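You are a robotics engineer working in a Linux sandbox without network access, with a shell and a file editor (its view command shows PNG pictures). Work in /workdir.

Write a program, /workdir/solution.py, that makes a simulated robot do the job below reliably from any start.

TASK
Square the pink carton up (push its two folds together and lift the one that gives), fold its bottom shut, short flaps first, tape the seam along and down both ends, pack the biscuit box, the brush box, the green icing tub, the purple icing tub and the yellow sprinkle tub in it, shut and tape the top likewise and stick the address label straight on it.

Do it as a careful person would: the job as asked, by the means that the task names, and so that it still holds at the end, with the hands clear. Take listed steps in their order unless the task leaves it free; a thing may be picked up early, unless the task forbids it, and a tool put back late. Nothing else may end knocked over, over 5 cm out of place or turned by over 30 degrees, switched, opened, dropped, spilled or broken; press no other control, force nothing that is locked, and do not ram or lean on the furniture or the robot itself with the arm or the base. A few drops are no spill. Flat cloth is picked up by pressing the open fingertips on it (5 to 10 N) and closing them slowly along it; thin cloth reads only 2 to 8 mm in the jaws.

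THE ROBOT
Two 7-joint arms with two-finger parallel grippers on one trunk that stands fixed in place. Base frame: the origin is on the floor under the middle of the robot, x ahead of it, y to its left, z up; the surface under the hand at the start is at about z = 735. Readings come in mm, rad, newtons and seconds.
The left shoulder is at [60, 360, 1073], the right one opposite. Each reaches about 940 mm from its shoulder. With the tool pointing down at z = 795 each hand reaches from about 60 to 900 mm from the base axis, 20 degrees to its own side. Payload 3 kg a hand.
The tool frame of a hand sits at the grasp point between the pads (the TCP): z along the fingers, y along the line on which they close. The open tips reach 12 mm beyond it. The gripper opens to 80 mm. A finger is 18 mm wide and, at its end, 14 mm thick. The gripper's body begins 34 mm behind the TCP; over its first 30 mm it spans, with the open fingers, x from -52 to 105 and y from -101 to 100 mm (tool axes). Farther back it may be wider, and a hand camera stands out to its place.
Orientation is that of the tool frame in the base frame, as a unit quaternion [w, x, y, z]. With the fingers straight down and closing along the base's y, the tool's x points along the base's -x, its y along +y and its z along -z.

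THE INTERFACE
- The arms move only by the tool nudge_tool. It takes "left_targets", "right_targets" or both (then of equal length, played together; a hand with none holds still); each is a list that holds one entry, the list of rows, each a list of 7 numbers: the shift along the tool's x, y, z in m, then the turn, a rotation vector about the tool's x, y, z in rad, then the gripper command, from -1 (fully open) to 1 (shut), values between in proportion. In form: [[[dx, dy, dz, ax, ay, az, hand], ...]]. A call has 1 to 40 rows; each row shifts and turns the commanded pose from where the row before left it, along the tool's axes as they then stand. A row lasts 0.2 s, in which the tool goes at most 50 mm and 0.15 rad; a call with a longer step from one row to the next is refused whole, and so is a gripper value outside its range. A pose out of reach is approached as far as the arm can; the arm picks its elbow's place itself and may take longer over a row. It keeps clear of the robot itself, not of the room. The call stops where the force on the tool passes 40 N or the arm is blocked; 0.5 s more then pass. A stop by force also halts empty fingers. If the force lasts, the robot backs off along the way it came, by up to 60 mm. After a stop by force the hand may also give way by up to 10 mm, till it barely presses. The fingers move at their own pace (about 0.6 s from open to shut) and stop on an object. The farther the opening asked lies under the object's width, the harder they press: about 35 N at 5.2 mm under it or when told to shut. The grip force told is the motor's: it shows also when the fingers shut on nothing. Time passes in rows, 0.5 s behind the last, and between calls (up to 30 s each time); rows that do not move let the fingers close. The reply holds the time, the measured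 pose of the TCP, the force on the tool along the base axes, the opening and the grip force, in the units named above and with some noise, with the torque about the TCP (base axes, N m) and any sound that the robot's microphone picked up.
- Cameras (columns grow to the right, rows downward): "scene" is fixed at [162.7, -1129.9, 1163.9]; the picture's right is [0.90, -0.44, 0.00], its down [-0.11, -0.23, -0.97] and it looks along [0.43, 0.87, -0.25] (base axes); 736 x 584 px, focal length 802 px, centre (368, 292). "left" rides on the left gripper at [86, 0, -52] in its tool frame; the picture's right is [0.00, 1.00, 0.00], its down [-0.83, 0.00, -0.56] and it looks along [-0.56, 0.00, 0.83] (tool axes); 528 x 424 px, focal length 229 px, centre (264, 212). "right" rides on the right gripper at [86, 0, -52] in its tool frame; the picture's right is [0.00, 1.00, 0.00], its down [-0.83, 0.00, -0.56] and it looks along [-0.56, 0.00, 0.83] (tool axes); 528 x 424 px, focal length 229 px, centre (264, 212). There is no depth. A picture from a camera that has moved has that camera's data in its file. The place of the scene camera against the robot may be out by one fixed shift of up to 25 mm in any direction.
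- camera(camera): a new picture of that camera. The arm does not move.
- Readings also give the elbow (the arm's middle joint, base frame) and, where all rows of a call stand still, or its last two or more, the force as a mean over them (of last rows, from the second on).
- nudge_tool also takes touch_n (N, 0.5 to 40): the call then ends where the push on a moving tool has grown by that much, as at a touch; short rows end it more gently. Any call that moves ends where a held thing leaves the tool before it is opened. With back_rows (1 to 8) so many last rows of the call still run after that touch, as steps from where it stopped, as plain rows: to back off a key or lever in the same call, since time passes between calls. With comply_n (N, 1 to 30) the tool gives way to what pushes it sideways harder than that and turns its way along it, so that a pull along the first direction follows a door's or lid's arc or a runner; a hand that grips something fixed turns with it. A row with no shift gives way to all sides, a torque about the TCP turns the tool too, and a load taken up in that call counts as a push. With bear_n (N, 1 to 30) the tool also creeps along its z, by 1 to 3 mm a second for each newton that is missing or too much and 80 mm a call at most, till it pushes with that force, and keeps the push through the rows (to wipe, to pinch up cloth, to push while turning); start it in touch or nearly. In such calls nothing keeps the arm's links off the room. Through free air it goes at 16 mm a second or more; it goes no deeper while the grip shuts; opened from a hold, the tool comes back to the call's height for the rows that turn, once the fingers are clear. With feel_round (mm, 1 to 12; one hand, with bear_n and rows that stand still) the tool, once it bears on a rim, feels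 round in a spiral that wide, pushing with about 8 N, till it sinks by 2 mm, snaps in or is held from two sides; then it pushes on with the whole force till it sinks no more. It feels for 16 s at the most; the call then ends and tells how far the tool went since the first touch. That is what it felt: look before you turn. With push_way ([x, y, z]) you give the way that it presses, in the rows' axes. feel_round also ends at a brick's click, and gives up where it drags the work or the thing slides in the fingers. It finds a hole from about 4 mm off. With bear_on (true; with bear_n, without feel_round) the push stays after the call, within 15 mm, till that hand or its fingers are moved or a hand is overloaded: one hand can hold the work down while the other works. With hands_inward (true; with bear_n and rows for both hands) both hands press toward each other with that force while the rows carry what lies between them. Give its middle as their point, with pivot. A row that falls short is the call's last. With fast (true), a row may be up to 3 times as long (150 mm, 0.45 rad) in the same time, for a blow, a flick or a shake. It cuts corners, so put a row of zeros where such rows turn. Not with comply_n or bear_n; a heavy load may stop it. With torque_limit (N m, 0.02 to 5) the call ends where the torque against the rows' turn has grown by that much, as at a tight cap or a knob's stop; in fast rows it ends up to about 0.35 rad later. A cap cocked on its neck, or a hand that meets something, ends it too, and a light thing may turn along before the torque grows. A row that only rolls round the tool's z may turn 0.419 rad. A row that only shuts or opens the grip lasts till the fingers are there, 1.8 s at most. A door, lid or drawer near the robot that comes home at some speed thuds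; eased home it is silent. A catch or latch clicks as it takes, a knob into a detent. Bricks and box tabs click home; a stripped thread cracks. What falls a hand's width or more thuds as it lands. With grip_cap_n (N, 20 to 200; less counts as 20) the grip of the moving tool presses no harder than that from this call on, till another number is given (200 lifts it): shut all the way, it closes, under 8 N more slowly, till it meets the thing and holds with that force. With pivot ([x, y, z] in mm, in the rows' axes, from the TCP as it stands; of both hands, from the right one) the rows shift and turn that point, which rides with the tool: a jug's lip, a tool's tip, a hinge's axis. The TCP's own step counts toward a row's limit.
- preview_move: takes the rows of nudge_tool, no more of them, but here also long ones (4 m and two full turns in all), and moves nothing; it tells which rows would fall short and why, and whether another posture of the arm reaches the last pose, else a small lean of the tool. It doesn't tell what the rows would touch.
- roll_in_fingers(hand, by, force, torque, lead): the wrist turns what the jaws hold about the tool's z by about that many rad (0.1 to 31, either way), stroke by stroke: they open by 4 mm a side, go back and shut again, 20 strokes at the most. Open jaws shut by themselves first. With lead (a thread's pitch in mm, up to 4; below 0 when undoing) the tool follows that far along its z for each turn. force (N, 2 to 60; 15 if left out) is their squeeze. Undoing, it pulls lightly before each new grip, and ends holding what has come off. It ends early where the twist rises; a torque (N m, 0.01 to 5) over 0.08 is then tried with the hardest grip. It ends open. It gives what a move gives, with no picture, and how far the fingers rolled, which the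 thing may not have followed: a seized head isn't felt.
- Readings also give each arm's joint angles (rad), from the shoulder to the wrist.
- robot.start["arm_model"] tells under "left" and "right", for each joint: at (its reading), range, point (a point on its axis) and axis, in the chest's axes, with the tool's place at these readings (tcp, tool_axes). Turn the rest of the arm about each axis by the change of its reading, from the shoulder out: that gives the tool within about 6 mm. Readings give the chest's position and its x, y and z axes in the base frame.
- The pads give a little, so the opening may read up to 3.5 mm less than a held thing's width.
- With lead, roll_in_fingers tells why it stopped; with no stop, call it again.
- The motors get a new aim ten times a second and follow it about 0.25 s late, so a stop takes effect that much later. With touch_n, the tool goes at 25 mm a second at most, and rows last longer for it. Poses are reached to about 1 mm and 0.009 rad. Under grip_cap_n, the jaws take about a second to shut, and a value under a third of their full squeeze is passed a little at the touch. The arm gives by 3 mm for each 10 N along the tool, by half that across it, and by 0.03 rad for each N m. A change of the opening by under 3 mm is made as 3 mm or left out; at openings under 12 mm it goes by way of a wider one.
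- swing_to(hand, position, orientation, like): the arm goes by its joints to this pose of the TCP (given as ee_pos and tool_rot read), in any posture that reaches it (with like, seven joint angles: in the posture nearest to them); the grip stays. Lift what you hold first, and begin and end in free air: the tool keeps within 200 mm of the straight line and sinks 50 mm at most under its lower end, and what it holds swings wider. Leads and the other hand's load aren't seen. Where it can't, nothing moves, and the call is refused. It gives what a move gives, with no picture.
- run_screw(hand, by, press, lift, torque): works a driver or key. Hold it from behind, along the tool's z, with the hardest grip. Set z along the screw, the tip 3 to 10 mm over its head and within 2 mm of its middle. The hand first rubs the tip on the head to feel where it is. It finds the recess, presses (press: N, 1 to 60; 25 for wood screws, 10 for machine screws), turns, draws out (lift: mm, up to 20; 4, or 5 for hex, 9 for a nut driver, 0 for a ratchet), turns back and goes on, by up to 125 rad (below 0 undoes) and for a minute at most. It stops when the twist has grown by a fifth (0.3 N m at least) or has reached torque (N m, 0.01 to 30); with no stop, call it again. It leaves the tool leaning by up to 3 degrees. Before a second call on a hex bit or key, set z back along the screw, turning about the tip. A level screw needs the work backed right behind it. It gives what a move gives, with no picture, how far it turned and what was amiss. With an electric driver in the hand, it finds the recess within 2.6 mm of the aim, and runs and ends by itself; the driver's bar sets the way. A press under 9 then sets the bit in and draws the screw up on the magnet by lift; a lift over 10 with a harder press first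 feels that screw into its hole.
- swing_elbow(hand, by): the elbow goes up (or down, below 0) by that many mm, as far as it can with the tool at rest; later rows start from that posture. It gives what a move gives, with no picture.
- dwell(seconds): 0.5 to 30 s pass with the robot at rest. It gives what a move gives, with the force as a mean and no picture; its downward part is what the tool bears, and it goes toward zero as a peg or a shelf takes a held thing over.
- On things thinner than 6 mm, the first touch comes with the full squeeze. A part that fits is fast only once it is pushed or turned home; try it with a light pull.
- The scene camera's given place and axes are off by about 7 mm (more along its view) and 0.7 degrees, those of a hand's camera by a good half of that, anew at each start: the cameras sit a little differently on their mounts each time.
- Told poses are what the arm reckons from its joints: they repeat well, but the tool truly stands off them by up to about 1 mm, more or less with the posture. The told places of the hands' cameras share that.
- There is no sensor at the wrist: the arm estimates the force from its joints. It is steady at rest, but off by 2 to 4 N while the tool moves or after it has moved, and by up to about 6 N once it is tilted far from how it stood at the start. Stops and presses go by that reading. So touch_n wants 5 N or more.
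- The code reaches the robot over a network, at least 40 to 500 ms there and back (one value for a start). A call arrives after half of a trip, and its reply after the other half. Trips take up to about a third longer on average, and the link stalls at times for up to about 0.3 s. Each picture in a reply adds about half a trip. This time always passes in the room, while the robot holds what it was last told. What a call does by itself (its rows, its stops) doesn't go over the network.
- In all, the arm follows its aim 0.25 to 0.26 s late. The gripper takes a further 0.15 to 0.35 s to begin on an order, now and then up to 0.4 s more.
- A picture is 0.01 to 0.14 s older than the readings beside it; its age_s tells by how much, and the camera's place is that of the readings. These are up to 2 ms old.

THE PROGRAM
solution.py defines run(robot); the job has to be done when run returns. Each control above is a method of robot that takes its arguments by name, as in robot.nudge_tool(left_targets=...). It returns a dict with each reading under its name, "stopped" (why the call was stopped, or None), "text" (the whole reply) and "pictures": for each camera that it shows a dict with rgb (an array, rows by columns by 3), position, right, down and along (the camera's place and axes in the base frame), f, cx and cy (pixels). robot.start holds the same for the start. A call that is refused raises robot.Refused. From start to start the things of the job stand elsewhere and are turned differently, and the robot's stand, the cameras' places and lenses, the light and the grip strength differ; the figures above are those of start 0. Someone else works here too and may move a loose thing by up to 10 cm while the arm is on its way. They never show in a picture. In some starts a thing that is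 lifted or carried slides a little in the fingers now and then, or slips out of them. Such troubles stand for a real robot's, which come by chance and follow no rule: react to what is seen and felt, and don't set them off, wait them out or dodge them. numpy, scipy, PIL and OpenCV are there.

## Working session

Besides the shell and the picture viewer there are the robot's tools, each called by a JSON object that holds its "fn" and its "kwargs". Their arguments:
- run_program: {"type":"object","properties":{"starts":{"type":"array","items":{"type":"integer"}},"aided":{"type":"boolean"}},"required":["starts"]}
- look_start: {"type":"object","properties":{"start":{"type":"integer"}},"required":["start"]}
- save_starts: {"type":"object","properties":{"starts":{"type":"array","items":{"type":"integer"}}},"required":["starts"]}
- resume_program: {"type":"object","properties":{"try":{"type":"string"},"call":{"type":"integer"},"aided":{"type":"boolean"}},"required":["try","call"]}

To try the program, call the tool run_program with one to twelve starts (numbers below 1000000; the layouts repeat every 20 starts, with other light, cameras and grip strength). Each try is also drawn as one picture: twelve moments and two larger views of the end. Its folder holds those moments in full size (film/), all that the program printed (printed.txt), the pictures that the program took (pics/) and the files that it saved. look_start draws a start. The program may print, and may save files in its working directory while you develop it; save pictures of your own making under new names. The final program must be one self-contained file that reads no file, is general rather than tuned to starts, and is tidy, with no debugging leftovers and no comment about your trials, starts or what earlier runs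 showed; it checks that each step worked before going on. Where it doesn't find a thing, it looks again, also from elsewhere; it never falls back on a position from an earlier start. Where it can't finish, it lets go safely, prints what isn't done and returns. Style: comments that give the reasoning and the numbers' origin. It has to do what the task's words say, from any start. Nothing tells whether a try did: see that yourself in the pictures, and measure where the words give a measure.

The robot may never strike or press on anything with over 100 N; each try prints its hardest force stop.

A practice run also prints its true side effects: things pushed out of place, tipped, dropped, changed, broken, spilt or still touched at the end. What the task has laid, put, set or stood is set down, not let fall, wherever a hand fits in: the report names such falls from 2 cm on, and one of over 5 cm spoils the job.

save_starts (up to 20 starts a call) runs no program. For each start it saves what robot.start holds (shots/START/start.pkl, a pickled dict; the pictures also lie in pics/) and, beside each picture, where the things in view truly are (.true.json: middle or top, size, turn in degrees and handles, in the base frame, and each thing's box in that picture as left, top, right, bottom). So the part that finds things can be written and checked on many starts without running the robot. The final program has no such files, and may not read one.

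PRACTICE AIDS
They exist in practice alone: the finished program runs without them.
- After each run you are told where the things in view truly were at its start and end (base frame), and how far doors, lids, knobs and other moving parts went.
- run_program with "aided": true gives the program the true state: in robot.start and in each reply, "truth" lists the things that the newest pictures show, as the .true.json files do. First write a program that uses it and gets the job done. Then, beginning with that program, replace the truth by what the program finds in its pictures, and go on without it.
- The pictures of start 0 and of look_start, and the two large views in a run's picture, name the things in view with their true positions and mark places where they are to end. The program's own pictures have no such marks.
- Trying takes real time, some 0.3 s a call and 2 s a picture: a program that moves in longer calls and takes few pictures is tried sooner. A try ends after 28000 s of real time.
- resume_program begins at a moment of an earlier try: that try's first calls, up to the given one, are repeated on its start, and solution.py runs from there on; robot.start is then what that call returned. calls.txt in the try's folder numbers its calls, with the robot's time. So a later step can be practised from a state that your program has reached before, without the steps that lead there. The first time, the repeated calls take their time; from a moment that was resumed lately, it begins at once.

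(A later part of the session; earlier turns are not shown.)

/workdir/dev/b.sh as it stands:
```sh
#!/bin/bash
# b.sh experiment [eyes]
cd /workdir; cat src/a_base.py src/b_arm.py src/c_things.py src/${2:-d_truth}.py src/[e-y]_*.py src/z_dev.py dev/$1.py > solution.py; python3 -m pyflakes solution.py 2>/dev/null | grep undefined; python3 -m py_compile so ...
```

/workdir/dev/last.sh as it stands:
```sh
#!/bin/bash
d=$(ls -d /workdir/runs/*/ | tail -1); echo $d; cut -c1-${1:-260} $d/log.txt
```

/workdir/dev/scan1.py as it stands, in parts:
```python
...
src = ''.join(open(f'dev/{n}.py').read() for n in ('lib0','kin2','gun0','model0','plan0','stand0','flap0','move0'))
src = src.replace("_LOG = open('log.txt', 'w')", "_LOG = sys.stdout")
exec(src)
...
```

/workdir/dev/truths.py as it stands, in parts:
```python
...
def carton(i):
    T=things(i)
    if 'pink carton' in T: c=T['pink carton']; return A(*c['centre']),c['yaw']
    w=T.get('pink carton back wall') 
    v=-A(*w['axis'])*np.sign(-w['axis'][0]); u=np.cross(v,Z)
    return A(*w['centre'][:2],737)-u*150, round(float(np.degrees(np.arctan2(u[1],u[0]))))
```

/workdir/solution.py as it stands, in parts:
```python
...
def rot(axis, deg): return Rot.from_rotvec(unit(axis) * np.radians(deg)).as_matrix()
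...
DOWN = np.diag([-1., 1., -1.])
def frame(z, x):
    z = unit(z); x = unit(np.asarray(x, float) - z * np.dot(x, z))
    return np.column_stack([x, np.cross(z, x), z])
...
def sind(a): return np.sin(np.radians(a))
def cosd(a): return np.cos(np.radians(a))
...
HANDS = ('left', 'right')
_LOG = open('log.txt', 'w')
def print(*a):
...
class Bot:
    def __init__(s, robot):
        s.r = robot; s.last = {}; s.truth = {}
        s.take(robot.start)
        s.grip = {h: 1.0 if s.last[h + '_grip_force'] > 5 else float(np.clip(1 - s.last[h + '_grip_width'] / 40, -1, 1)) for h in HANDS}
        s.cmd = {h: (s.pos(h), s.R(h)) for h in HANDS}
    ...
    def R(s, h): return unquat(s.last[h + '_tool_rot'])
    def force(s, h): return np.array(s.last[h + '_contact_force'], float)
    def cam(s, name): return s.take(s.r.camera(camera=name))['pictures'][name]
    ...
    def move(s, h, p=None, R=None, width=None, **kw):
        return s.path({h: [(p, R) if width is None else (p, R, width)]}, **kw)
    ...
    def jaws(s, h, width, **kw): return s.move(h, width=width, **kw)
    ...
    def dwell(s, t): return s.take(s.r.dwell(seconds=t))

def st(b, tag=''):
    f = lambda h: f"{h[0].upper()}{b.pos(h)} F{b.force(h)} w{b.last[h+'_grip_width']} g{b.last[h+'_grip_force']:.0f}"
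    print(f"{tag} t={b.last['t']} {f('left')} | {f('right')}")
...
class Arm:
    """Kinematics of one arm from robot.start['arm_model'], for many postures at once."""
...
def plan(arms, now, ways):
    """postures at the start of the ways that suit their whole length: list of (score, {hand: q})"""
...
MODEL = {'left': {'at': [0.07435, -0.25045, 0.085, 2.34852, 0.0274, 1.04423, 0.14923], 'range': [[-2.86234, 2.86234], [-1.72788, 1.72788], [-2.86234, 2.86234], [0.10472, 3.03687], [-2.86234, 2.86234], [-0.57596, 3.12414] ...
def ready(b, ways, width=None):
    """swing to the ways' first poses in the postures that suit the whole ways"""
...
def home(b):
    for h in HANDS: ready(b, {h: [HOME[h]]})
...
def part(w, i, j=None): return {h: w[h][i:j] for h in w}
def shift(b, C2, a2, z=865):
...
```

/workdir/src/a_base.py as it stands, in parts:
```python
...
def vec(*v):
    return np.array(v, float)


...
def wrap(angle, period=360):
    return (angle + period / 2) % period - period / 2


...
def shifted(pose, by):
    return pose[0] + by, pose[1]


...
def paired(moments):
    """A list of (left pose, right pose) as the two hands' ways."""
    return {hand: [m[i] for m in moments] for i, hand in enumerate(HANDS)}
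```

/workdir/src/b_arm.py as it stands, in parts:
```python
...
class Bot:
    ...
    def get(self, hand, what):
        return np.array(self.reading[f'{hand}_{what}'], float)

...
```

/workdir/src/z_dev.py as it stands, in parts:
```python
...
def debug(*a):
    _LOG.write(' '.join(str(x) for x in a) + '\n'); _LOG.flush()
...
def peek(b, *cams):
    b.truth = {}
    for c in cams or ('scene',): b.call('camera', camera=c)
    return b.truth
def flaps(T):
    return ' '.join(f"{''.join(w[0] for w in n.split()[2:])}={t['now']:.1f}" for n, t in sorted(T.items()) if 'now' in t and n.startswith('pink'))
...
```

```bash
cd /workdir/src; cat > c_things.py <<'E'

# ---------------------------------------------------------------- the things' shapes

TABLE = 735                      # height of the work top
LENGTH, WIDTH, WALL = 210, 150, 101      # the carton between its creases
FLAP, CARD = 75, 3
END = LENGTH / 2 + CARD          # from the carton's middle to the outside of an end wall
TIP = 12.4                       # a fingertip's reach beyond the TCP; it is 18 wide


class Box:
    """The standing carton.

    `rim` is the middle between the upper long creases, `s` points along the seam to the left and `f`
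    across it, away from the robot. `skew` is how far the end walls are turned from square, and `flaps`
    tells how far each upper flap is folded in (0 upright, 90 shut), by the way it lies from the middle.
    """

    def __init__(self, x, y, yaw, upright, skew=0.0, flaps=None):
        self.upright, self.skew, self.flaps = upright, skew, flaps or {}
        self.rim = vec(x, y, TABLE + WALL + (CARD if upright else FLAP + 0.5))
        self.yaw = wrap(yaw - 90, 180) + 90
        self.s = vec(cosd(self.yaw), sind(self.yaw), 0)
        self.f = np.cross(self.s, Z)
        self.top = self.rim + CARD * Z


def tip_pose(point, R, edge):
    """The pose that puts a fingertip's edge (+1: the one on the camera's side) on a point."""
    return point - R @ vec(9 * edge, 0, TIP), R


def leaning(out, lean):
    """Fingers down, the hand leaning by this much toward `out`, with its camera on that side."""
    return frame(-Z * cosd(lean) - out * sind(lean), out)

E
cat > d_truth.py <<'E'

def see_box(b, *cams):
    T = peek(b, *cams); c = T['pink carton']; a = vec(cosd(c['yaw']), sind(c['yaw']), 0)
    th = [T[n]['now'] for n in T if n.endswith(('left wall', 'right wall'))] + [180 - T[n]['now'] for n in T if n.endswith('back wall')]
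    up = c['centre'][2] < 820
    n = np.cross(Z, a) * (-1 if up else 1)
    C = vec(*c['centre']) + n * (1.5 + 75 * sind(th[0])) + a * 75 * cosd(th[0])
    box = Box(C[0], C[1], c['yaw'], up, th[0] - 90)
    for name, t in T.items():
        if name.endswith('top flap' if up else 'bottom flap'):
            d = vec(*t['pivot']) - box.rim
            k = ('left' if d @ box.s > 0 else 'right') if abs(d @ box.s) > 50 else ('far' if d @ box.f > 0 else 'near')
            box.flaps[k] = t['now']
    debug('box', box.rim, box.yaw, 'tilt', c['tilt'], 'z', c['centre'][2], flaps(T))
    return box


def see_gun(b):
    g = peek(b).get('red tape gun') or {'yaw': 9, 'handles': [[452, -381, 764]]}
    return vec(*g['handles'][0]), rot(Z, g['yaw'])

E
cat > f_flaps.py <<'E'

# ---------------------------------------------------------------- folding flaps

def on_flap(crease, out, angle, radius, lean, edge=-1, off=0):
    """A fingertip's edge on a flap that is folded in by `angle`, `radius` from its crease and `off` above it."""
    point = crease - out * (radius * sind(angle) - off * cosd(angle)) + Z * (radius * cosd(angle) + off * sind(angle))
    return tip_pose(point, leaning(out, lean), edge)


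def from_above(hand, way, rise, out=np.zeros(3)):
    """The way with two poses put before it: one to swing to, clear of the other hand, and one right above it."""
    aside = Y * (60 if hand == 'left' else -60)
    return [shifted(way[0], Z * rise + out + aside), shifted(way[0], Z * rise), *way]


def long_sides(box):
    """Each hand takes the long flap that faces its own side."""
    out = box.f if box.f[1] >= -0.05 else -box.f
    return ('left', out), ('right', -out)


def run_ways(b, ways_for, jaws):
    """Brings the hands above the carton, looks at it once more, and returns the ways for it as it stands then."""
    b.ready(ways_for(see_box(b)), jaws)
    return ways_for(see_box(b))


def splay_long(b):
    def ways_for(box):
        return {hand: from_above(hand, [on_flap(box.rim + out * WIDTH / 2, out, -a, 60, 12, 1)
                                        for a in (-8, *range(10, 91, 10))], 60, 50 * out)
                for hand, out in long_sides(box)}

    ways = run_ways(b, ways_for, 0)
    b.go(part(ways, 1, 3), step=15)
    b.go(part(ways, 3), step=8)
    b.go({hand: [*way[:5:-1], shifted(way[6], 130 * Z)] for hand, way in ways.items()}, step=15)


def fold_short(b):
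    def ways_for(box):
        ways = {}
        for hand, out in (('left', box.s), ('right', -box.s)):
            crease = box.rim + out * LENGTH / 2 - 3.5 * Z
            way = [tip_pose(crease + 14 * out + 70 * Z, leaning(out, 12), -1)]
            way += [on_flap(crease, out, a, r, 12, -1, 1) for a, r in ((0, 70), (15, 69), (30, 67), (45, 64), (60, 61), (77, 58))]
            way += [on_flap(crease, out, a, r, lean, 1) for a, r, lean in
                    ((90, 40, 12), (105, 39, 10), (120, 39, 7), (132, 39, 4), (142, 40, 2), (151, 40, 0), (159, 39.5, 0))]
            ways[hand] = from_above(hand, way, 60)
        return ways

    ways = run_ways(b, ways_for, 50)
    b.go(part(ways, 1, 3), step=15)
    b.go(part(ways, 3), step=6)
    b.dwell(8)
    b.go({hand: [*way[14:8:-1], shifted(way[9], 120 * Z)] for hand, way in ways.items()}, step=10)


def fold_long(b):
    def ways_for(box):
        ways = {}
        for hand, out in long_sides(box):
            crease, R = box.rim + out * WIDTH / 2, leaning(out, 0)
            way = [tip_pose(crease + 70 * out + 40 * Z, R, -1)]
            way += [tip_pose(crease - out * (FLAP * sind(a) - 3) + Z * (FLAP * cosd(a) - 12 - (a + 45) / 8), R, -1)
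                    for a in (-45, -30, -15, 0)]
            way += [on_flap(crease, out, a, r, lean, -1, 2) for a, r, lean in
                    ((10, 56, 2), (20, 54, 5), (35, 50, 9), (50, 46, 13), (65, 42, 16), (74, 40, 16))]
            ways[hand] = from_above(hand, way + [on_flap(crease, out, 92, 25, 18, 1, 2)], 110)
        return ways

    ways = run_ways(b, ways_for, 80)
    b.go(part(ways, 1, 3), step=15)
    b.go(part(ways, 3), step=5)
    b.dwell(8)
    b.go({hand: [*way[12:9:-1], shifted(way[10], 120 * Z)] for hand, way in ways.items()}, step=10)

E
cat > g_carry.py <<'E'

# ---------------------------------------------------------------- carrying the carton between both hands

def clasp(middle, axes, pitch, gap):
    """Both hands at the end walls, `gap` off them. `axes` are s, f and up; pitch tilts the fingers down."""
    poses = []
    for out in (axes[:, 0], -axes[:, 0]):
        up, edge = axes[:, 2], -np.sign(pitch)
        R = frame(-out * cosd(pitch) - up * sind(pitch), out * sind(pitch) - up * cosd(pitch))
        poses.append(tip_pose(middle + out * (END + gap) - 9 * edge * up, R, edge))
    return poses


def box_axes(box):
    return np.column_stack([box.s, box.f, Z])


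def set_at(b, goal):
    def ways_for(box):
        start, end, turn = box.rim - 45 * Z, goal.rim - 45 * Z, goal.yaw - box.yaw
        A, B = box_axes(box), box_axes(goal)
        moments = [clasp(start + 150 * Z, A, 45, 45), clasp(start, A, 45, 25), clasp(start, A, 45, 2), clasp(start, A, 45, -5)]
        moments += [clasp(start + (end - start) * k + 14 * Z, rot(Z, turn * k) @ A, 45, -5) for k in np.linspace(0, 1, 7)]
        return paired(moments + [clasp(end, B, 45, -5), clasp(end, B, 45, 25), clasp(end + 150 * Z, B, 45, 45)])

    ways = run_ways(b, ways_for, 80)
    b.go(part(ways, 0, 2), step=20)
    b.go(part(ways, 2, 3), step=5); st(b)
    b.go(part(ways, 3, 4), step=2, still=3); st(b); see_box(b)
    b.go(part(ways, 4, 11), step=5, turn=0.04, still=3); st(b); see_box(b)
    b.go(part(ways, 11, 12), step=3, still=3); st(b); see_box(b)
    b.go(part(ways, 12, 13), step=3)
    b.go(part(ways, 13), step=20); see_box(b)

E
cat > h_tape.py <<'E'

# ---------------------------------------------------------------- the tape gun
# Its axes: origin in the middle of the handle, x toward the roller, y toward the blade's side.

GUN_GRIP, GUN_ROLLER, ROLLER_RADIUS = vec(42, 0, 0), vec(235.7, -30.1, 0), 13
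GUN_TO_TOOL = rot(Y, -23) @ DOWN
GUN_BALLS = np.array([[-45, 0, 0, 22], [-5, 0, 0, 22], [133, 27, 0, 58], [215, -15, 0, 40]], float)


def gun_way(origin, axes):
    pose = origin + axes @ GUN_GRIP, axes @ GUN_TO_TOOL
    return [shifted(pose, Z * rise) for rise in (250, 120, 30, 0, 250)]


def take_gun(b):
    way = gun_way(*see_gun(b))
    b.ready({'right': way}, 50)
    b.move('right', *way[1:3])
    b.move('right', way[3], step=5)
    b.jaws('right', 0); st(b, 'gripped')
    b.arms['right'].load = np.c_[(GUN_BALLS[:, :3] - GUN_GRIP) @ GUN_TO_TOOL, GUN_BALLS[:, 3]]
    b.shift('right', 20 * Z, step=4)
    b.move('right', way[4], step=20)
    return way


def put_gun(b, way):
    b.ready({'right': way})
    b.move('right', *way[1:3], step=20)
    b.move('right', shifted(way[3], 3 * Z), step=3, still=2); st(b, 'down')
    b.jaws('right', 50)
    b.arms['right'].load = np.zeros((0, 4))
    b.move('right', way[1], step=10)
    b.move('right', way[0])


class Stroke:
    """One strip of tape: up the right end wall, along the seam and down the left end wall."""

    def __init__(self, b, box):
        self.b, self.box = b, box

    def pose(self, along, up, lean):
        """The hand's pose with the roller's middle at this place from the top's middle; the handle leads by `lean`."""
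        s = self.box.s
        x, y = -s * sind(lean) - Z * cosd(lean), Z * sind(lean) - s * cosd(lean)
        axes = np.column_stack([x, y, np.cross(x, y)])
        return self.box.top + s * along + Z * up + axes @ (GUN_GRIP - GUN_ROLLER), axes @ GUN_TO_TOOL

    def go(self, *places, **how):
        self.place = places[-1]
        r = self.b.move('right', *[self.pose(*p) for p in places], **how)
        b = self.b; p, R = b.pose('right'); ro = p + R @ GUN_TO_TOOL.T @ (GUN_ROLLER - GUN_GRIP) - self.box.top
        debug('  cmd', vec(*self.place), 'is', vec(ro @ self.box.s, ro[2], ro @ self.box.f), 'tq %.2f' % self.twist(), 'F', b.get('right', 'contact_force'), 'w', b.get('right', 'grip_width'), 'L', b.get('left', 'contact_force'), dict(b.heard))
        return r

    def twist(self):
        return 1000 * self.b.get('right', 'torque') @ self.box.f / 1000


def tape(b):
    box = see_box(b); k = Stroke(b, box); s, f = box.s, box.f
    NEAR, TOP, FAR = -45, 25, 72
    plan_r = [k.pose(*p) for p in ((-190, 130, -30), (-150, -45, NEAR), (-118, -45, NEAR), (-118, 20, NEAR), (-95, 20, TOP), (10, 13, TOP), (100, 13, TOP), (98, 15, FAR), (125, 0, FAR), (115, -45, FAR), (120, -78, 40), (150, -60, 45), (150, 45, 35))]
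    b.ready({'left': [(vec(580, 420, 1200), DOWN)]}, 80)
    b.ready({'right': plan_r}, alone=True)
    seam = box.top + 82 * s - 6 * Z
    hold = [tip_pose(seam + Z * z, leaning(s, lean), 1) for z, lean in ((180, 10), (90, 10), (60, 10), (2, 10), (0, 30), (0, 58))]
    b.ready({'left': hold + hold[-1:] * 5, 'right': plan_r[:1] * 6 + plan_r[1:6]}, stay=('right',))
    b.move('left', *hold[1:3]); b.move('left', hold[3], step=4, still=2); st(b)
    b.move('left', *hold[4:], turn=0.08); b.jaws('left', 56); st(b)
    k.box = box = see_box(b)
    k.go((-150, -45, NEAR), step=20, still=3)
    k.go((-130, -45, NEAR), step=5, still=3)
    for al in range(-122, -111, 2): k.go((al, -45, NEAR), step=2, still=3)
    for up in (-30, -15, -3): k.go((-113, up, NEAR), step=3, still=3)
    k.go((-122, 5, NEAR), (-118, 20, NEAR), (-97, 20, TOP), step=4, turn=0.08, still=3)
    for up in (16, 14, 12, 10, 8): k.go((-97, up, TOP), step=2, still=3)
    for al in (-70, -40, 10): k.go((al, 8, TOP), step=5, still=3)
    see_box(b)
    b.shift('left', 30 * Z + 20 * s, step=5)
    b.shift('left', 100 * Z + 150 * s + 100 * X, step=30)
    b.ready({'left': [(vec(580, 420, 1200), DOWN)]})
    for al in (50, 98): k.go((al, 8, TOP), step=5, still=3)
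    k.go((96, 16, TOP), (96, 18, FAR), step=4, turn=0.07, still=3)
    k.box = box = see_box(b); s, f = box.s, box.f
    press = tip_pose(box.top + 62 * f - 10 * s - 10 * Z, leaning(f * cosd(20) + s * sind(20), 20), 1)
    hold = [shifted(press, 110 * Z + 40 * f), shifted(press, 25 * Z), press]
    b.ready({'left': hold + [press] * 4, 'right': plan_r[7:8] * 3 + plan_r[8:12]}, 80, stay=('right',))
    b.move('left', hold[1], step=15); b.move('left', press, step=3, still=2); st(b)
    k.box = box = see_box(b)
    k.go((118, 16, FAR), (128, 4, FAR), (128, -10, FAR), step=3, still=3)
    for al in range(122, 111, -2): k.go((al, -10, FAR), step=2, still=3)
    for up in (-25, -45): k.go((112, up, FAR), step=3, still=3)
    k.go((122, -45, FAR), (122, -78, 52), step=3, turn=0.05, still=3)
    for lean in (48, 45, 42, 39, 36):
        k.go((118, -78, lean), step=2, turn=0.04, still=3)
        if b.heard['snap']: break
    k.go((150, -60, 45), step=3, still=3); see_box(b)
    b.move('left', hold[0], step=15); b.ready({'left': [(vec(580, 420, 1200), DOWN)]})
    k.go((150, 45, 35), (100, 80, 25), (-190, 130, 0), step=20)

E
cat > ../dev/e20.py <<'E'
def run(robot):
    b = Bot(robot)
    splay_long(b); b.home(); fold_short(b); b.home(); fold_long(b); b.home()
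    set_at(b, Box(490, -40, 90, False)); b.home()
    way = take_gun(b); tape(b); put_gun(b, way); b.home(); see_box(b)
E
cd ..; dev/b.sh e20; python3 - <<'E'
import sys
src=open('/workdir/solution.py').read().replace("_LOG = open('log.txt', 'w')","_LOG = sys.stdout")
exec(src)
arms={k:Arm(MODEL[k],vec(0,0,1073),sd) for k,sd in zip(HANDS,(1,-1))}
NOW={'left': vec(0.27, -0.4, -0.07, 2.36, -0.03, 1.18, 0.22), 'right': vec(0.06, -0.4, 0.11, 2.36, 0.05, 1.18, 0.15)}
import time
for up in (False,True):
  for x in (450,490,530,590):
    row=[]
    for NEAR in (0,-25,-45):
        k=Stroke(None,Box(x,-40,90,up)); TOP,FAR=25,72
        w=[k.pose(*p) for p in ((-190, 130, max(NEAR,-30)), (-150, -45, NEAR), (-118, -45, NEAR), (-118, 20, NEAR), (-95, 20, TOP), (10, 13, TOP), (100, 13, TOP), (98, 15, FAR), (125, 0, FAR), (115, -45, FAR), (120, -78, 40), (150, -60, 45), (150, 45, 35))]
        t=time.time(); o=plan(arms,NOW,{'right':w},alone=True)
        row.append('%.2f %s'%(o[0][0],o[0][1]['right']))
    debug(up,x,row,time.time()-t)
E
```

```text
False 450 ['0.18 [ 0.4 -0.9 -0.2  2.8 -1.3  0.3 -1.9]', '-0.05 [ 0.2 -0.8 -0.4  2.6 -2.4 -0.2 -0.6]', '-1.15 [ 0.3 -0.9 -0.6  2.7 -2.2 -0.1 -0.9]'] 0.060814619064331055
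False 490 ['0.28 [ 0.2 -0.8 -0.1  2.7 -1.4  0.2 -1.8]', '-0.04 [ 0.4 -0.7 -0.5  2.5 -2.5 -0.1 -0.5]', '-1.04 [ 0.5 -0.8 -0.7  2.6 -2.2 -0.  -0.9]'] 0.0663599967956543
False 530 ['0.35 [ 0.1 -0.6 -0.   2.6 -1.5  0.1 -1.7]', '-0.10 [-1.8  1.7  2.1  2.7 -2.   1.1 -1.8]', '-0.17 [-1.8  1.7  2.   2.7 -2.   0.9 -1.8]'] 0.06304454803466797
False 590 ['0.32 [ 0.1 -0.4 -0.1  2.4 -1.6  0.1 -1.5]', '0.09 [-1.7  1.5  2.   2.5 -2.1  0.8 -1.7]', '-0.14 [-1.8  1.4  1.9  2.5 -2.1  0.7 -1.6]'] 0.06099295616149902
True 450 ['0.17 [-0.2 -0.8  0.3  2.7 -2.3 -0.1 -0.6]', '-0.83 [-2.3  1.4  2.   2.9 -2.1  0.6 -1.6]', '-1.94 [-2.3  1.5  1.9  3.  -2.1  0.5 -1.6]'] 0.05675983428955078
True 490 ['0.24 [-0.2 -0.6  0.3  2.6 -2.4 -0.  -0.6]', '-0.60 [-2.1  1.5  1.9  2.8 -2.2  0.7 -1.6]', '-1.89 [-2.1  1.6  1.9  2.9 -2.2  0.7 -1.6]'] 0.05674314498901367
True 530 ['0.21 [-0.  -0.5  0.1  2.5 -2.2  0.1 -0.9]', '-0.33 [-2.   1.4  1.9  2.7 -2.2  0.7 -1.5]', '-1.64 [-2.   1.3  1.9  2.7 -2.3  0.5 -1.4]'] 0.05620384216308594
True 590 ['0.10 [ 0.3 -0.3 -0.2  2.4 -2.2  0.2 -1. ]', '-0.04 [-1.8  1.5  1.8  2.6 -2.3  0.8 -1.6]', '-1.20 [-1.8  1.5  1.8  2.6 -2.3  0.7 -1.6]'] 0.05618548393249512
```

```bash
cd /workdir; sed -i 's/NEAR, TOP, FAR = -45, 25, 72/NEAR, TOP, FAR = 0, 25, 72/; s/(-190, 130, -30), (-150, -45, NEAR)/(-170, 130, 0), (-150, -45, NEAR)/; s/for al in range(-122, -111, 2)/for al in range(-122, -109, 2)/; s/k.go((-113, up, NEAR)/k.go((-109, up, NEAR)/' src/h_tape.py; dev/b.sh e20
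```

```text
(no output)
```

{"fn": "resume_program", "kwargs": {"try": "runs/020_start4", "call": 24, "aided": true}}

```text
start 4: the program ran to its end; ended at 370 s after 125 calls; force stops 0; side effects: none; picture: runs/046_start4/film.png
truly, at the start (base frame, mm): pink carton middle [505.0, 48.0, 737.0], turned -88.0 degrees; biscuit box middle [765.0, 119.0, 752.0], turned -30.0 degrees; pink carton inside top [460.0, 46.0, 813.0], turned -88.0 degrees; brush box middle [735.0, -85.0, 745.0], turned -105.0 degrees; green icing tub middle [747.0, -213.0, 753.0], turned -69.0 degrees; purple icing tub middle [537.0, 416.0, 753.0], turned -84.0 degrees; yellow sprinkle tub middle [409.0, 281.0, 753.0], turned -60.0 degrees; address label middle [744.0, 262.0, 810.0], turned -62.0 degrees; pink carton back top flap middle [600.0, -98.0, 746.0], turned to 0.0 degrees (shut 90.0, open 0.0); pink carton right top flap middle [597.0, -128.0, 739.0], turned to -0.0 degrees (shut 90.0, open 0.0); pink carton back wall middle [511.0, -102.0, 746.0], turned to 178.0 degrees (shut 90.0, open 0.0); pink carton right wall middle [513.0, -132.0, 739.0], turned to 2.0 degrees (shut 90.0, open 0.0); pink carton back bottom flap middle [423.0, -106.0, 746.0], turned to 0.0 degrees (shut 90.0, open 0.0); pink carton right bottom flap middle [428.0, -136.0, 739.0], turned to -0.0 degrees (shut 90.0, open 0.0); pink carton front top flap middle [594.0, 52.0, 737.0], turned to 0.0 degrees (shut 90.0, open 0.0); red tape gun middle [541.0, -348.0, 764.0], turned 9.0 degrees
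truly, at the end (base frame, mm): pink carton middle [363.0, -40.0, 861.0], turned -87.0 degrees; biscuit box middle [765.0, 119.0, 752.0], turned -30.0 degrees; pink carton inside top [440.0, -36.0, 906.0], turned -87.0 degrees; brush box middle [735.0, -85.0, 745.0], turned -105.0 degrees; green icing tub middle [747.0, -213.0, 753.0], turned -69.0 degrees; purple icing tub middle [537.0, 416.0, 753.0], turned -84.0 degrees; yellow sprinkle tub middle [409.0, 281.0, 753.0], turned -60.0 degrees; address label middle [744.0, 262.0, 810.0], turned -62.0 degrees; pink carton right bottom flap middle [445.0, -108.0, 907.0], turned to 91.1 degrees (shut 90.0, open 0.0); pink carton right wall middle [445.0, -146.0, 861.0], turned to 87.4 degrees (shut 90.0, open 0.0); pink carton back bottom flap middle [479.0, -41.0, 912.0], turned to 90.3 degrees (shut 90.0, open 0.0); pink carton front bottom flap middle [401.0, -38.0, 912.0], turned to 90.1 degrees (shut 90.0, open 0.0); pink carton left bottom flap middle [435.0, 29.0, 907.0], turned to 91.5 degrees (shut 90.0, open 0.0); pink carton left wall middle [435.0, 67.0, 861.0], turned to 87.4 degrees (shut 90.0, open 0.0); pink carton back wall middle [517.0, -39.0, 861.0], turned to 92.6 degrees (shut 90.0, open 0.0); red tape gun middle [545.0, -349.0, 764.0], turned 9.0 degrees
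truly, parts that move: pink carton back top flap turns from 90 (shut) to 0 (open) degrees: 0 at the start, 0 to 1.2 on the way, 0.6 at the end; pink carton right top flap turns from 90 (shut) to 0 (open) degrees: -0 at the start, -0 to -0 on the way, -0 at the end; pink carton back wall turns from 90 (shut) to 0 (open) degrees: 178 at the start, 89.5 to 178 on the way, 92.6 at the end; pink carton right wall turns from 90 (shut) to 0 (open) degrees: 2 at the start, 2 to 90.5 on the way, 87.4 at the end; pink carton back bottom flap turns from 90 (shut) to 0 (open) degrees: 0 at the start, -90.6 to 90.4 on the way, 90.3 at the end; pink carton right bottom flap turns from 90 (shut) to 0 (open) degrees: -0 at the start, -0 to 151.5 on the way, 91.1 at the end; pink carton front top flap turns from 90 (shut) to 0 (open) degrees: 0 at the start, -0.5 to 0.7 on the way, 0.6 at the end; pink carton left bottom flap turns from 90 (shut) to 0 (open) degrees: 0 at the start, 0 to 152 on the way, 91.5 at the end
```

```bash
cd /workdir; dev/last.sh 200
```

```text
/workdir/runs/046_start4/
box [454.1 -10.2 911.5] 75.0 tilt 90 z 861.0 bbf=0.0 bw=89.5 fbf=0.0 lbf=0.0 lw=90.5 rbf=-0.0 rtf=-0.0 rw=90.5
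ready left 0.21 [0.96, -0.51, -0.15, 2.69, -0.26, 0.79, 0.73]
ready right 0.21 [-0.78, 0.99, 1.62, 1.84, -0.8, 1.52, -1.85]
box [448.7  -3.7 911.5] 75.0 tilt 90 z 861.0 bbf=0.4 bw=90.7 fbf=0.0 ftf=0.2 lbf=0.0 lw=89.3 rbf=-0.0 rw=89.3
ready left 0.71 [0.24, -0.42, -0.09, 2.33, -0.04, 1.24, 0.18]
ready right 0.71 [0.07, -0.42, 0.06, 2.33, 0.03, 1.24, 0.12]
box [447.1  -4.6 911.5] 75.0 tilt 90 z 861.0 bbf=-45.2 bw=92.2 fbf=-45.0 lbf=0.0 lw=87.8 rbf=-0.0 rw=87.8
ready left 0.31 [0.01, -0.26, 0.31, 2.41, 0.34, 1.0, -1.71]
ready right 0.31 [0.29, -0.52, 0.1, 2.68, 0.29, 0.87, -1.1]
box [447.1  -4.6 911.5] 75.0 tilt 90 z 861.0 bbf=-45.2 bw=92.2 fbf=-45.0 lbf=0.0 ltf=0.0 lw=87.8 rbf=-0.0 rw=87.8
ready left 0.71 [0.07, -0.42, 0.06, 2.33, 0.03, 1.24, 0.12]
ready right 0.71 [0.09, -0.42, 0.05, 2.33, 0.02, 1.24, 0.12]
box [448.3  -5.8 911.5] 76.0 tilt 90 z 861.0 bbf=-45.1 bw=92.6 fbf=-44.9 lbf=97.5 lw=87.4 rbf=98.3 rw=87.4
ready left 0.06 [0.83, -0.59, 0.01, 2.63, 0.01, 1.1, 0.59]
ready right 0.06 [-0.78, 0.87, 1.61, 1.82, -0.88, 1.44, -1.89]
box [448.3  -5.8 911.5] 76.0 tilt 90 z 861.0 bbf=-45.1 bw=92.6 fbf=-44.9 ftf=0.7 lbf=97.5 lw=87.4 rbf=98.3 rw=87.4
ready left 0.71 [0.07, -0.42, 0.06, 2.33, 0.03, 1.24, 0.12]
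ready right 0.71 [0.07, -0.42, 0.06, 2.33, 0.03, 1.24, 0.12]
box [448.3  -4.8 911.5] 76.0 tilt 90 z 861.0 bbf=48.7 bw=92.6 fbf=49.7 lbf=91.6 lw=87.4 rbf=91.3 rw=87.4
ready left 0.21 [0.2, -0.11, -0.01, 2.39, 0.9, 1.12, -2.14]
ready right 0.21 [0.03, -0.56, 0.3, 2.82, 1.27, 0.84, -1.91]
box [448.3  -4.8 911.5] 76.0 tilt 90 z 861.0 bbf=48.7 bw=92.6 fbf=49.7 lbf=91.6 ltf=0.0 lw=87.4 rbf=91.3 rw=87.4
 #37 t=167.2 L[478.7 116.5 877.6] F[-1.   0.2 -0.9] w80.1 g0 | R[ 418.1 -126.2  878.5] F[-0.3 -1.3  1.7] w80.1 g0
 #38 t=169.2 L[479.5 115.1 878.6] F[ 1.5  9.9 -1.2] w80.1 g0 | R[ 419.4 -124.1  878. ] F[ -1.4 -12.    1.7] w80.1 g0
box [446.4  -2.9 911.5] 79.0 tilt 90 z 861.0 bbf=48.6 fbf=49.7 lbf=91.6 ltf=0.0 lw=87.4 rbf=91.3 rtf=-0.0 rw=87.4
 #40 t=174.9 L[491.4  83.  892.1] F[-1.1 11.3 -0.1] w80.1 g0 | R[ 490.6 -162.   892.3] F[  1.8 -10.2   1.9] w80.1 g0
box [439.5 -39.7 911.5] 92.0 tilt 90 z 861.0 bbf=48.4 bw=92.6 lbf=91.6 ltf=0.0 lw=87.4 rbf=91.3 rtf=-0.0 rw=87.4
 #42 t=177.4 L[490.9  82.9 877.6] F[-1.1 10.6  0.1] w80.1 g0 | R[ 491.  -162.1  879.1] F[  0.6 -10.8   3.2] w80.1 g0
box [439.5 -38.4 911.5] 93.0 tilt 90 z 861.0 bbf=48.4 bw=92.6 lbf=91.6 ltf=0.0 lw=87.4 rbf=91.3 rtf=-0.0 rw=87.4
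box [439.5 -39.4 911.5] 93.0 tilt 90 z 861.0 bbf=48.4 bw=92.6 fbf=49.5 lbf=91.6 lw=87.4 rbf=91.2 rtf=-0.0 rw=87.4
ready left 0.71 [0.07, -0.42, 0.06, 2.33, 0.03, 1.24, 0.12]
ready right 0.71 [-0.09, -0.43, 0.21, 2.32, 0.09, 1.24, 0.06]
ready right 0.24 [-0.47, -0.44, 0.49, 2.76, 0.63, 0.44, -0.66]
gripped #54 t=200.1 L[ 479.9  300.1 1139.9] F[-0.2  1.1 -0.5] w80.1 g0 | R[ 492.7 -374.6  764. ] F[-0.9 -0.2  0.3] w22.1 g25
box [439.5 -39.4 911.5] 93.0 tilt 90 z 861.0 bbf=48.4 fbf=49.5 lbf=91.6 lw=87.4 rbf=91.2 rtf=-0.0 rw=87.4
ready left 0.10 [-0.03, -0.12, -0.08, 1.88, -0.01, 1.39, -0.11]
ready right 0.07 [0.44, -0.92, -0.2, 2.78, -1.34, 0.32, -1.86]
ready left 0.18 [0.46, -0.24, 0.2, 2.28, 0.21, 0.99, -0.97]
 #62 t=218.1 L[436.1  35.5 929.8] F[-0.1 -1.2 13.2] w78.7 g0 | R[ 449.8 -239.5 1238.1] F[ 0.1 -0.5 -2.6] w21.8 g24
 #64 t=223.2 L[434.8  47.7 928.3] F[-2.   0.1 16.6] w56.0 g0 | R[ 449.7 -239.5 1238.1] F[-0.4 -0.4 -3.2] w21.8 g24
box [438.5 -39.4 911.5] 93.0 tilt 90 z 861.0 bbf=90.3 bw=92.6 fbf=90.4 lbf=91.6 ltf=0.0 lw=87.4 rbf=91.2
  cmd [-150.  -45.    0.] is [-151.5  -44.7   -2.2] tq 0.23 F [ 1.7 -1.1 -3.7] w 21.8 L [-0.7 -0.1 17.4] {}
  cmd [-130.  -45.    0.] is [-131.5  -44.8   -2.1] tq 0.22 F [ 0.9 -1.7 -3.3] w 21.8 L [-0.8  0.  17.4] {}
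  cmd [-122.  -45.    0.] is [-124.9  -45.3   -2.5] tq 0.11 F [ 1.4 -2.7 -4.7] w 21.8 L [-0.7 -0.1 17.4] {}
  cmd [-120.  -45.    0.] is [-124.2  -46.1   -2.7] tq -0.17 F [ 1.4 -3.5 -5.1] w 22.1 L [-0.8  0.  17.5] {}
  cmd [-118.  -45.    0.] is [-123.7  -46.2   -2.4] tq -0.36 F [ 1.1 -3.9 -2.5] w 22.1 L [-0.8  0.  17.4] {}
  cmd [-116.  -45.    0.] is [-122.9  -46.    -2.5] tq -0.53 F [ 0.4 -4.4 -3.3] w 22.1 L [-0.8 -0.1 17.4] {}
   >> heard: rip
  cmd [-114.  -45.    0.] is [-121.6  -45.8   -2.2] tq -0.64 F [ 0.7 -3.2 -4.2] w 22.1 L [-0.7 -0.1 17.5] {'rip': 1}
  cmd [-112.  -45.    0.] is [-119.7  -45.8   -2.5] tq -0.57 F [-0.6 -4.9 -2.9] w 22.1 L [-0.8  0.1 17.7] {'rip': 1}
  cmd [-110.  -45.    0.] is [-117.8  -46.1   -1.9] tq -0.59 F [ 0.4 -5.6 -1.8] w 22.4 L [-0.9  0.2 17.6] {'rip': 1}
  cmd [-109.  -30.    0.] is [-115.4  -31.6   -2.5] tq -0.46 F [ 0.7 -5.  -4. ] w 22.4 L [-0.9  0.4 18.5] {'rip': 1}
  cmd [-109.  -15.    0.] is [-114.3  -16.    -2.5] tq -0.42 F [ 0.3 -3.6 -4.2] w 22.4 L [-0.8  0.9 17.7] {'rip': 1}
  cmd [-109.   -3.    0.] is [-114.4   -3.6   -3.1] tq -0.38 F [ 0.9 -3.8 -3.2] w 22.4 L [-0.8  0.5 18.3] {'rip': 1}
  cmd [-97.  20.  25.] is [-98.1  19.7  -3.3] tq 0.25 F [ 0.4 -0.3 -3.5] w 21.8 L [-2.8 -0.2 17.4] {'rip': 1}
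  cmd [-97.  16.  25.] is [-98.2  16.1  -3.3] tq 0.18 F [ 0.5  0.1 -4.3] w 21.8 L [-2.8 -0.1 17.1] {'rip': 1}
  cmd [-97.  14.  25.] is [-98.3  14.5  -3.6] tq 0.16 F [-0.2  0.4 -3.5] w 21.8 L [-2.7 -0.1 17.2] {'rip': 1}
   >> heard: snap, rip
  cmd [-97.  12.  25.] is [-99.   13.8  -3.3] tq 0.00 F [0.1 0.4 3.5] w 21.8 L [-2.8  0.  17. ] {'rip': 2, 'snap': 1}
  cmd [-97.  10.  25.] is [-99.7  13.7  -2.8] tq -0.21 F [0.  0.8 8.7] w 21.8 L [-2.7  0.  17. ] {'rip': 2, 'snap': 1}
  cmd [-97.   8.  25.] is [-101.8   13.5   -2.7] tq -0.47 F [ 0.3  0.2 10.8] w 22.1 L [-2.7 -0.1 17.1] {'rip': 2, 'snap': 1}
   >> heard: rip
  cmd [-70.   8.  25.] is [-77.9  12.1  -2.6] tq -0.71 F [ 0.9 -2.   8.2] w 22.4 L [-2.8 -0.2 17.1] {'rip': 3, 'snap': 1}
   >> heard: rip
  cmd [-40.   8.  25.] is [-47.6  11.8  -2.7] tq -0.63 F [ 0.8 -2.1  7.2] w 22.4 L [-2.7 -0.1 17.1] {'rip': 4, 'snap': 1}
   >> heard: rip, rip
  cmd [10.  8. 25.] is [-1.2 11.6 -2.7] tq -0.62 F [ 0.  -0.5  7.4] w 22.4 L [-2.7 -0.2 17. ] {'rip': 6, 'snap': 1}
box [438.5 -39.4 911.5] 93.0 tilt 90 z 861.0 bbf=90.3 bw=92.6 fbf=90.4 lbf=91.6 ltf=0.0 lw=87.4 rbf=91.2
ready left 0.10 [-0.05, -0.12, -0.06, 1.88, -0.01, 1.39, -0.11]
   >> heard: rip
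  cmd [50.  8. 25.] is [39.9 11.7 -2.8] tq -0.51 F [ 1.  -3.4  6.7] w 22.4 L [1.1 0.6 0. ] {'rip': 7, 'snap': 1}
   >> heard: rip, rip
  cmd [98.  8. 25.] is [88.4 11.4 -2.1] tq -0.45 F [ 1.4 -3.4  6.9] w 22.4 L [ 1.1 -0.1 -0.1] {'rip': 9, 'snap': 1}
   >> heard: rip
  cmd [96. 18. 72.] is [92.9 14.2 -2.4] tq 0.34 F [-0.3 -0.9 -3.1] w 22.1 L [-0.4  0.   0.4] {'rip': 10, 'snap': 1}
box [438.5 -39.4 911.5] 93.0 tilt 90 z 861.0 bbf=90.3 bw=92.6 fbf=90.3 lbf=91.6 ltf=0.0 lw=87.4 rbf=91.2
ready left -0.02 [0.08, 0.45, 0.64, 1.65, 0.05, 1.28, -2.06]
 #99 t=305.1 L[498.7 -47.9 928.1] F[-1.3  0.8 19.7] w80.1 g0 | R[ 422.8  227.1 1019.1] F[ 0.5 -2.8 -2.2] w21.8 g24
box [439.5 -38.4 911.5] 93.0 tilt 90 z 861.0 bbf=90.3 bw=92.6 fbf=90.2 lbf=91.6 lw=87.4 rbf=91.1 rw=87.4
  cmd [128. -10.  72.] is [124.9 -11.4  -3.2] tq 0.40 F [-0.1 -1.  -2.8] w 21.8 L [-0.9  0.5 19.5] {'rip': 10, 'snap': 1}
  cmd [122. -10.  72.] is [120.3 -12.3  -2.9] tq 0.69 F [-0.6  2.1 -2.8] w 22.1 L [-0.6  0.2 19.7] {'rip': 10, 'snap': 1}
   >> heard: rip
  cmd [120. -10.  72.] is [119.2 -12.8  -3.3] tq 0.74 F [-1.   3.9 -3.6] w 22.1 L [-0.8  0.1 19.5] {'rip': 11, 'snap': 1}
   >> heard: rip
  cmd [118. -10.  72.] is [117.3 -12.9  -3.2] tq 0.77 F [ 0.6  5.2 -3.2] w 22.4 L [-0.7 -0.2 19.6] {'rip': 12, 'snap': 1}
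  cmd [116. -10.  72.] is [115.5 -13.1  -3.9] tq 0.86 F [ 0.8  7.1 -1.9] w 22.7 L [-0.8  0.  19.4] {'rip': 12, 'snap': 1}
  cmd [114. -10.  72.] is [113.5 -13.4  -3.2] tq 0.81 F [ 1.3  5.5 -3.4] w 23.0 L [-0.8 -0.5 19.5] {'rip': 12, 'snap': 1}
  cmd [112. -10.  72.] is [112.  -13.6  -3.4] tq 0.88 F [ 1.8  5.6 -2.5] w 23.2 L [-0.6 -0.3 19.5] {'rip': 12, 'snap': 1}
   >> heard: rip
  cmd [112. -25.  72.] is [110.8 -29.   -3.3] tq 0.94 F [ 1.2  4.8 -2.5] w 23.5 L [-0.7 -0.6 19.4] {'rip': 13, 'snap': 1}
  cmd [112. -45.  72.] is [110.9 -48.4  -4.3] tq 0.95 F [ 0.4  5.9 -2.5] w 23.5 L [-0.6 -0.7 19.4] {'rip': 13, 'snap': 1}
  cmd [122. -78.  52.] is [117.1 -78.7  -2.6] tq 0.38 F [ 0.2 -0.1 -3.2] w 23.5 L [-0.6 -0.2 19.4] {'rip': 13, 'snap': 1}
  cmd [118. -78.  48.] is [113.3 -78.9  -3.8] tq 0.42 F [ 1.3 -0.7 -3.5] w 23.5 L [-0.6 -0.2 19.4] {'rip': 13, 'snap': 1}
  cmd [150. -60.  45.] is [145.8 -61.4  -4.1] tq 0.41 F [ 0.3 -2.1 -5.1] w 23.5 L [-0.6 -0.4 19.4] {'rip': 13, 'snap': 1}
box [439.5 -39.4 911.5] 93.0 tilt 90 z 861.0 bbf=90.3 bw=92.6 fbf=90.1 lbf=91.5 lw=87.4 rbf=91.1 rw=87.4
ready left 0.10 [-0.05, -0.12, -0.06, 1.88, -0.01, 1.39, -0.11]
   >> heard: snap
  cmd [-190.  130.    0.] is [-194.1  129.2   -2.5] tq 0.13 F [ 0.  -0.2 -2.1] w 22.1 L [-0.7 -0.8 -0.2] {'rip': 13, 'snap': 2}
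ready right 0.23 [-0.33, -0.42, 0.34, 2.77, 0.51, 0.41, -0.58]
down #119 t=359.3 L[ 579.9  420.  1200. ] F[ 0.9  1.2 -0.5] w80.1 g0 | R[ 496.1 -374.2  768.4] F[0.8 1.  0.5] w22.1 g24
ready left 0.71 [0.05, -0.42, 0.08, 2.33, 0.04, 1.24, 0.11]
ready right 0.71 [-0.09, -0.43, 0.21, 2.32, 0.09, 1.24, 0.06]
box [439.5 -39.4 911.5] 93.0 tilt 90 z 861.0 bbf=90.3 bw=92.6 fbf=90.1 lbf=91.5 lw=87.4 rbf=91.1 rtf=-0.0 rw=87.4
```

View /workdir/runs/046_start4/film.png

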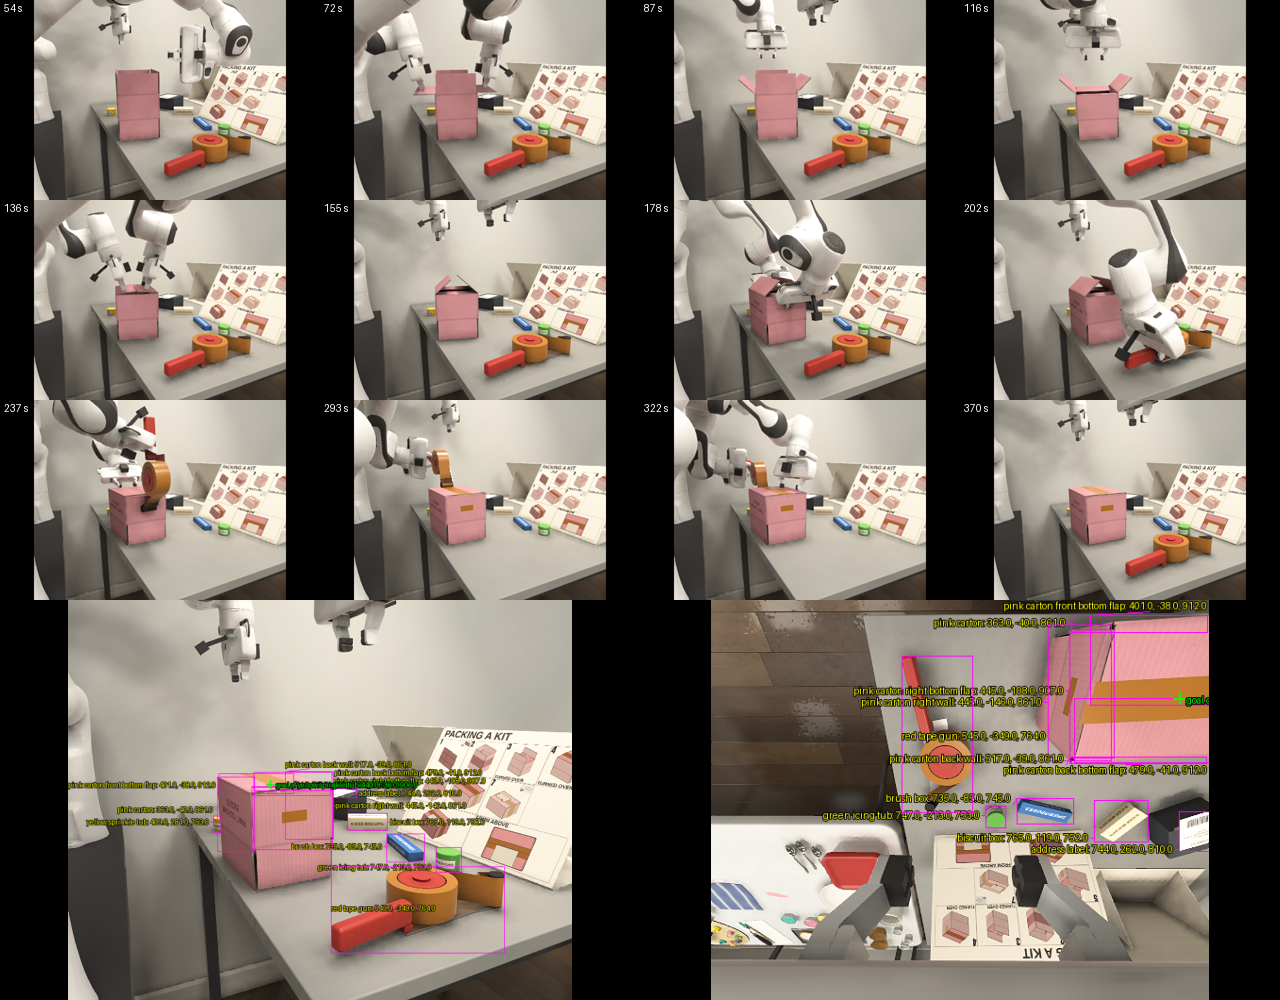

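```bash
cd /workdir; ls runs/046_start4/pics | grep png; ls runs/046_start4/film; cat dev/mont.py
```

```text
034_scene.png
038_scene.png
046_scene.png
051_scene.png
061_scene.png
066_scene.png
076_scene.png
079_scene.png
083_scene.png
085_scene.png
087_scene.png
090_scene.png
093_scene.png
102_scene.png
111_scene.png
136_scene.png
145_scene.png
150_scene.png
164_scene.png
177_scene.png
00_54s.png
01_72s.png
02_87s.png
03_116s.png
04_136s.png
05_155s.png
06_178s.png
07_202s.png
08_237s.png
09_293s.png
10_322s.png
11_370s.png
import sys,cv2,numpy as np,glob,os
# usage: mont.py out cols scale files...
out,cols,sc=sys.argv[1],int(sys.argv[2]),float(sys.argv[3])
ims=[]
for f in sys.argv[4:]:
    crop=None
    if '@' in f:
        f,c=f.split('@'); crop=[int(x) for x in c.split(',')]
    im=cv2.imread(f)
    if crop: im=im[crop[1]:crop[3],crop[0]:crop[2]]
    im=cv2.resize(im,None,fx=sc,fy=sc,interpolation=cv2.INTER_CUBIC if sc>1 else cv2.INTER_AREA)
    cv2.putText(im,os.path.basename(f)[:-4],(3,14),0,0.5,(0,0,255),1); ims.append(im)
H=max(i.shape[0] for i in ims);W=max(i.shape[1] for i in ims)
rows=(len(ims)+cols-1)//cols
c=np.zeros((rows*H,cols*W,3),np.uint8)
for k,i in enumerate(ims): c[k//cols*H:k//cols*H+i.shape[0],k%cols*W:k%cols*W+i.shape[1]]=i
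cv2.imwrite(out,c)
```

```bash
cd /workdir; d=runs/046_start4; python3 dev/mont.py v/m.png 3 1.4 $d/pics/083_scene.png@150,100,480,450 $d/pics/085_scene.png@150,100,480,450 $d/pics/087_scene.png@150,100,480,450 $d/pics/090_scene.png@150,100,480,450 $d/pics/093_scene.png@150,100,480,450 $d/film/06_178s.png@100,80,430,430
```

```text
(no output)
```

View /workdir/v/m.png

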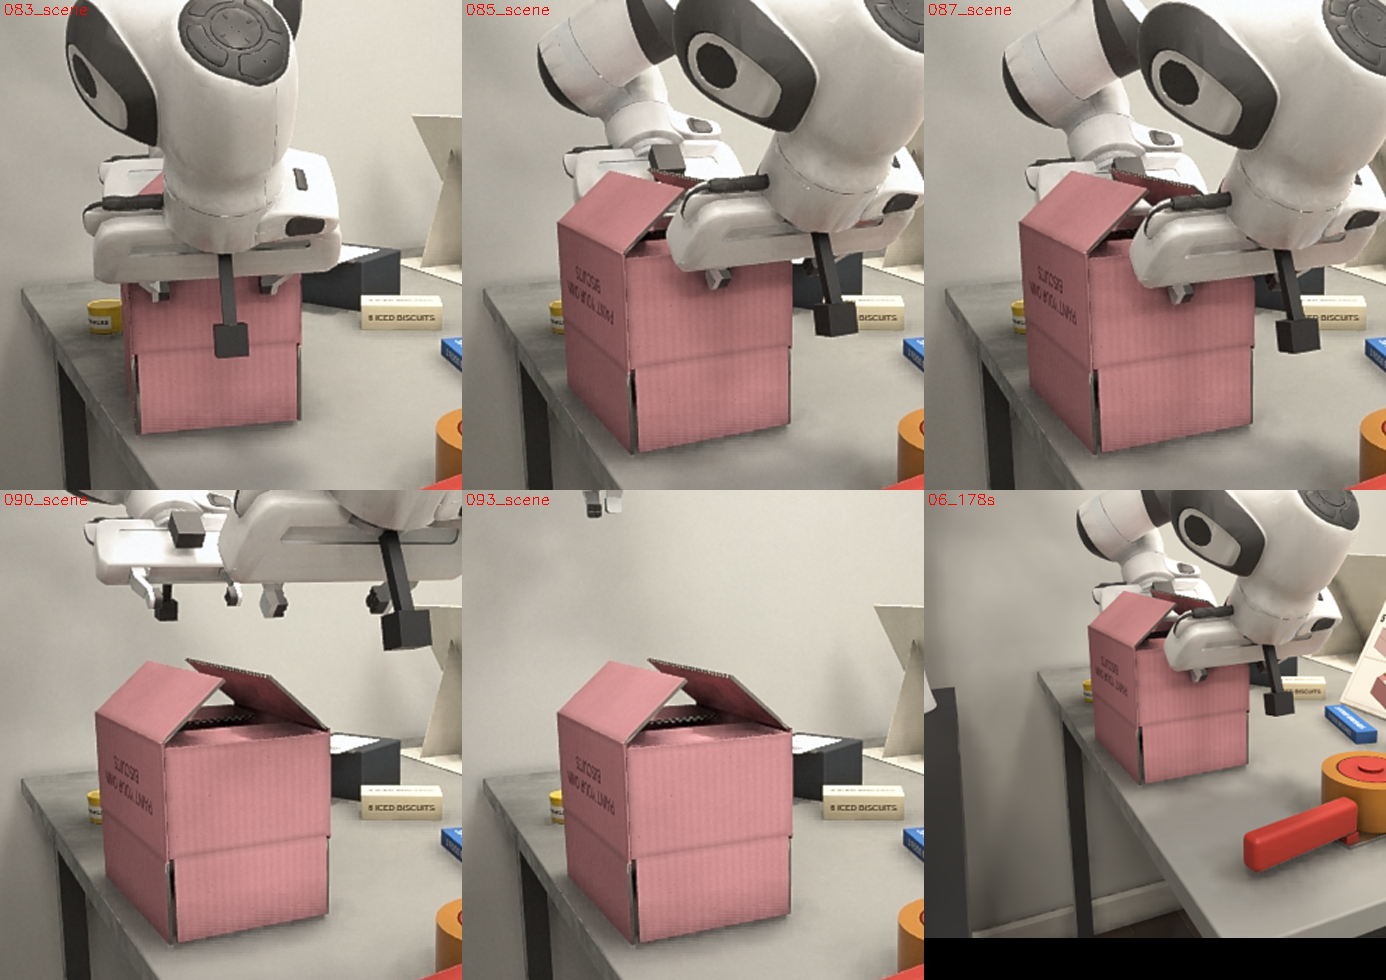

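```bash
cd /workdir; sed -n 70,82p runs/046_start4/calls.txt; cat > dev/e21.py <<'E'
def run(robot):
    b = Bot(robot)
    first = True
    for jaws, pitch, gap in ((80, 45, -5), (80, 45, -5), (60, 45, -5), (0, 45, -5), (80, 25, -5), (60, 25, -5), (0, 25, -5)):
        box = see_box(b); A = box_axes(box); m = box.rim - 45 * Z
        w = paired([clasp(m + 150 * Z, A, 45, 45), clasp(m, A, pitch, 15), clasp(m, A, pitch, gap), clasp(m + 20 * Z, A, pitch, gap)])
        if first: b.ready(w, 80); first = False
        b.go(part(w, 1, 2), step=20, jaws=jaws, still=4)
        b.go(part(w, 2, 3), step=3, still=2); st(b, (jaws, pitch))
        b.go(part(w, 3, 4), step=3, still=3); st(b); see_box(b)
        b.go(part(w, 2, 3), step=3); b.go(part(w, 1, 2), step=5)
E
dev/b.sh e21
```

```text
70 182.8 s camera
71 186.6 s swing_to
72 190.4 s swing_to
73 190.5 s camera
74 191.9 s nudge_tool
75 193.9 s swing_to
76 196.2 s nudge_tool
77 198.0 s nudge_tool
78 200.1 s nudge_tool
79 201.8 s nudge_tool
80 204.9 s nudge_tool
81 205.0 s camera
82 206.7 s swing_to
```

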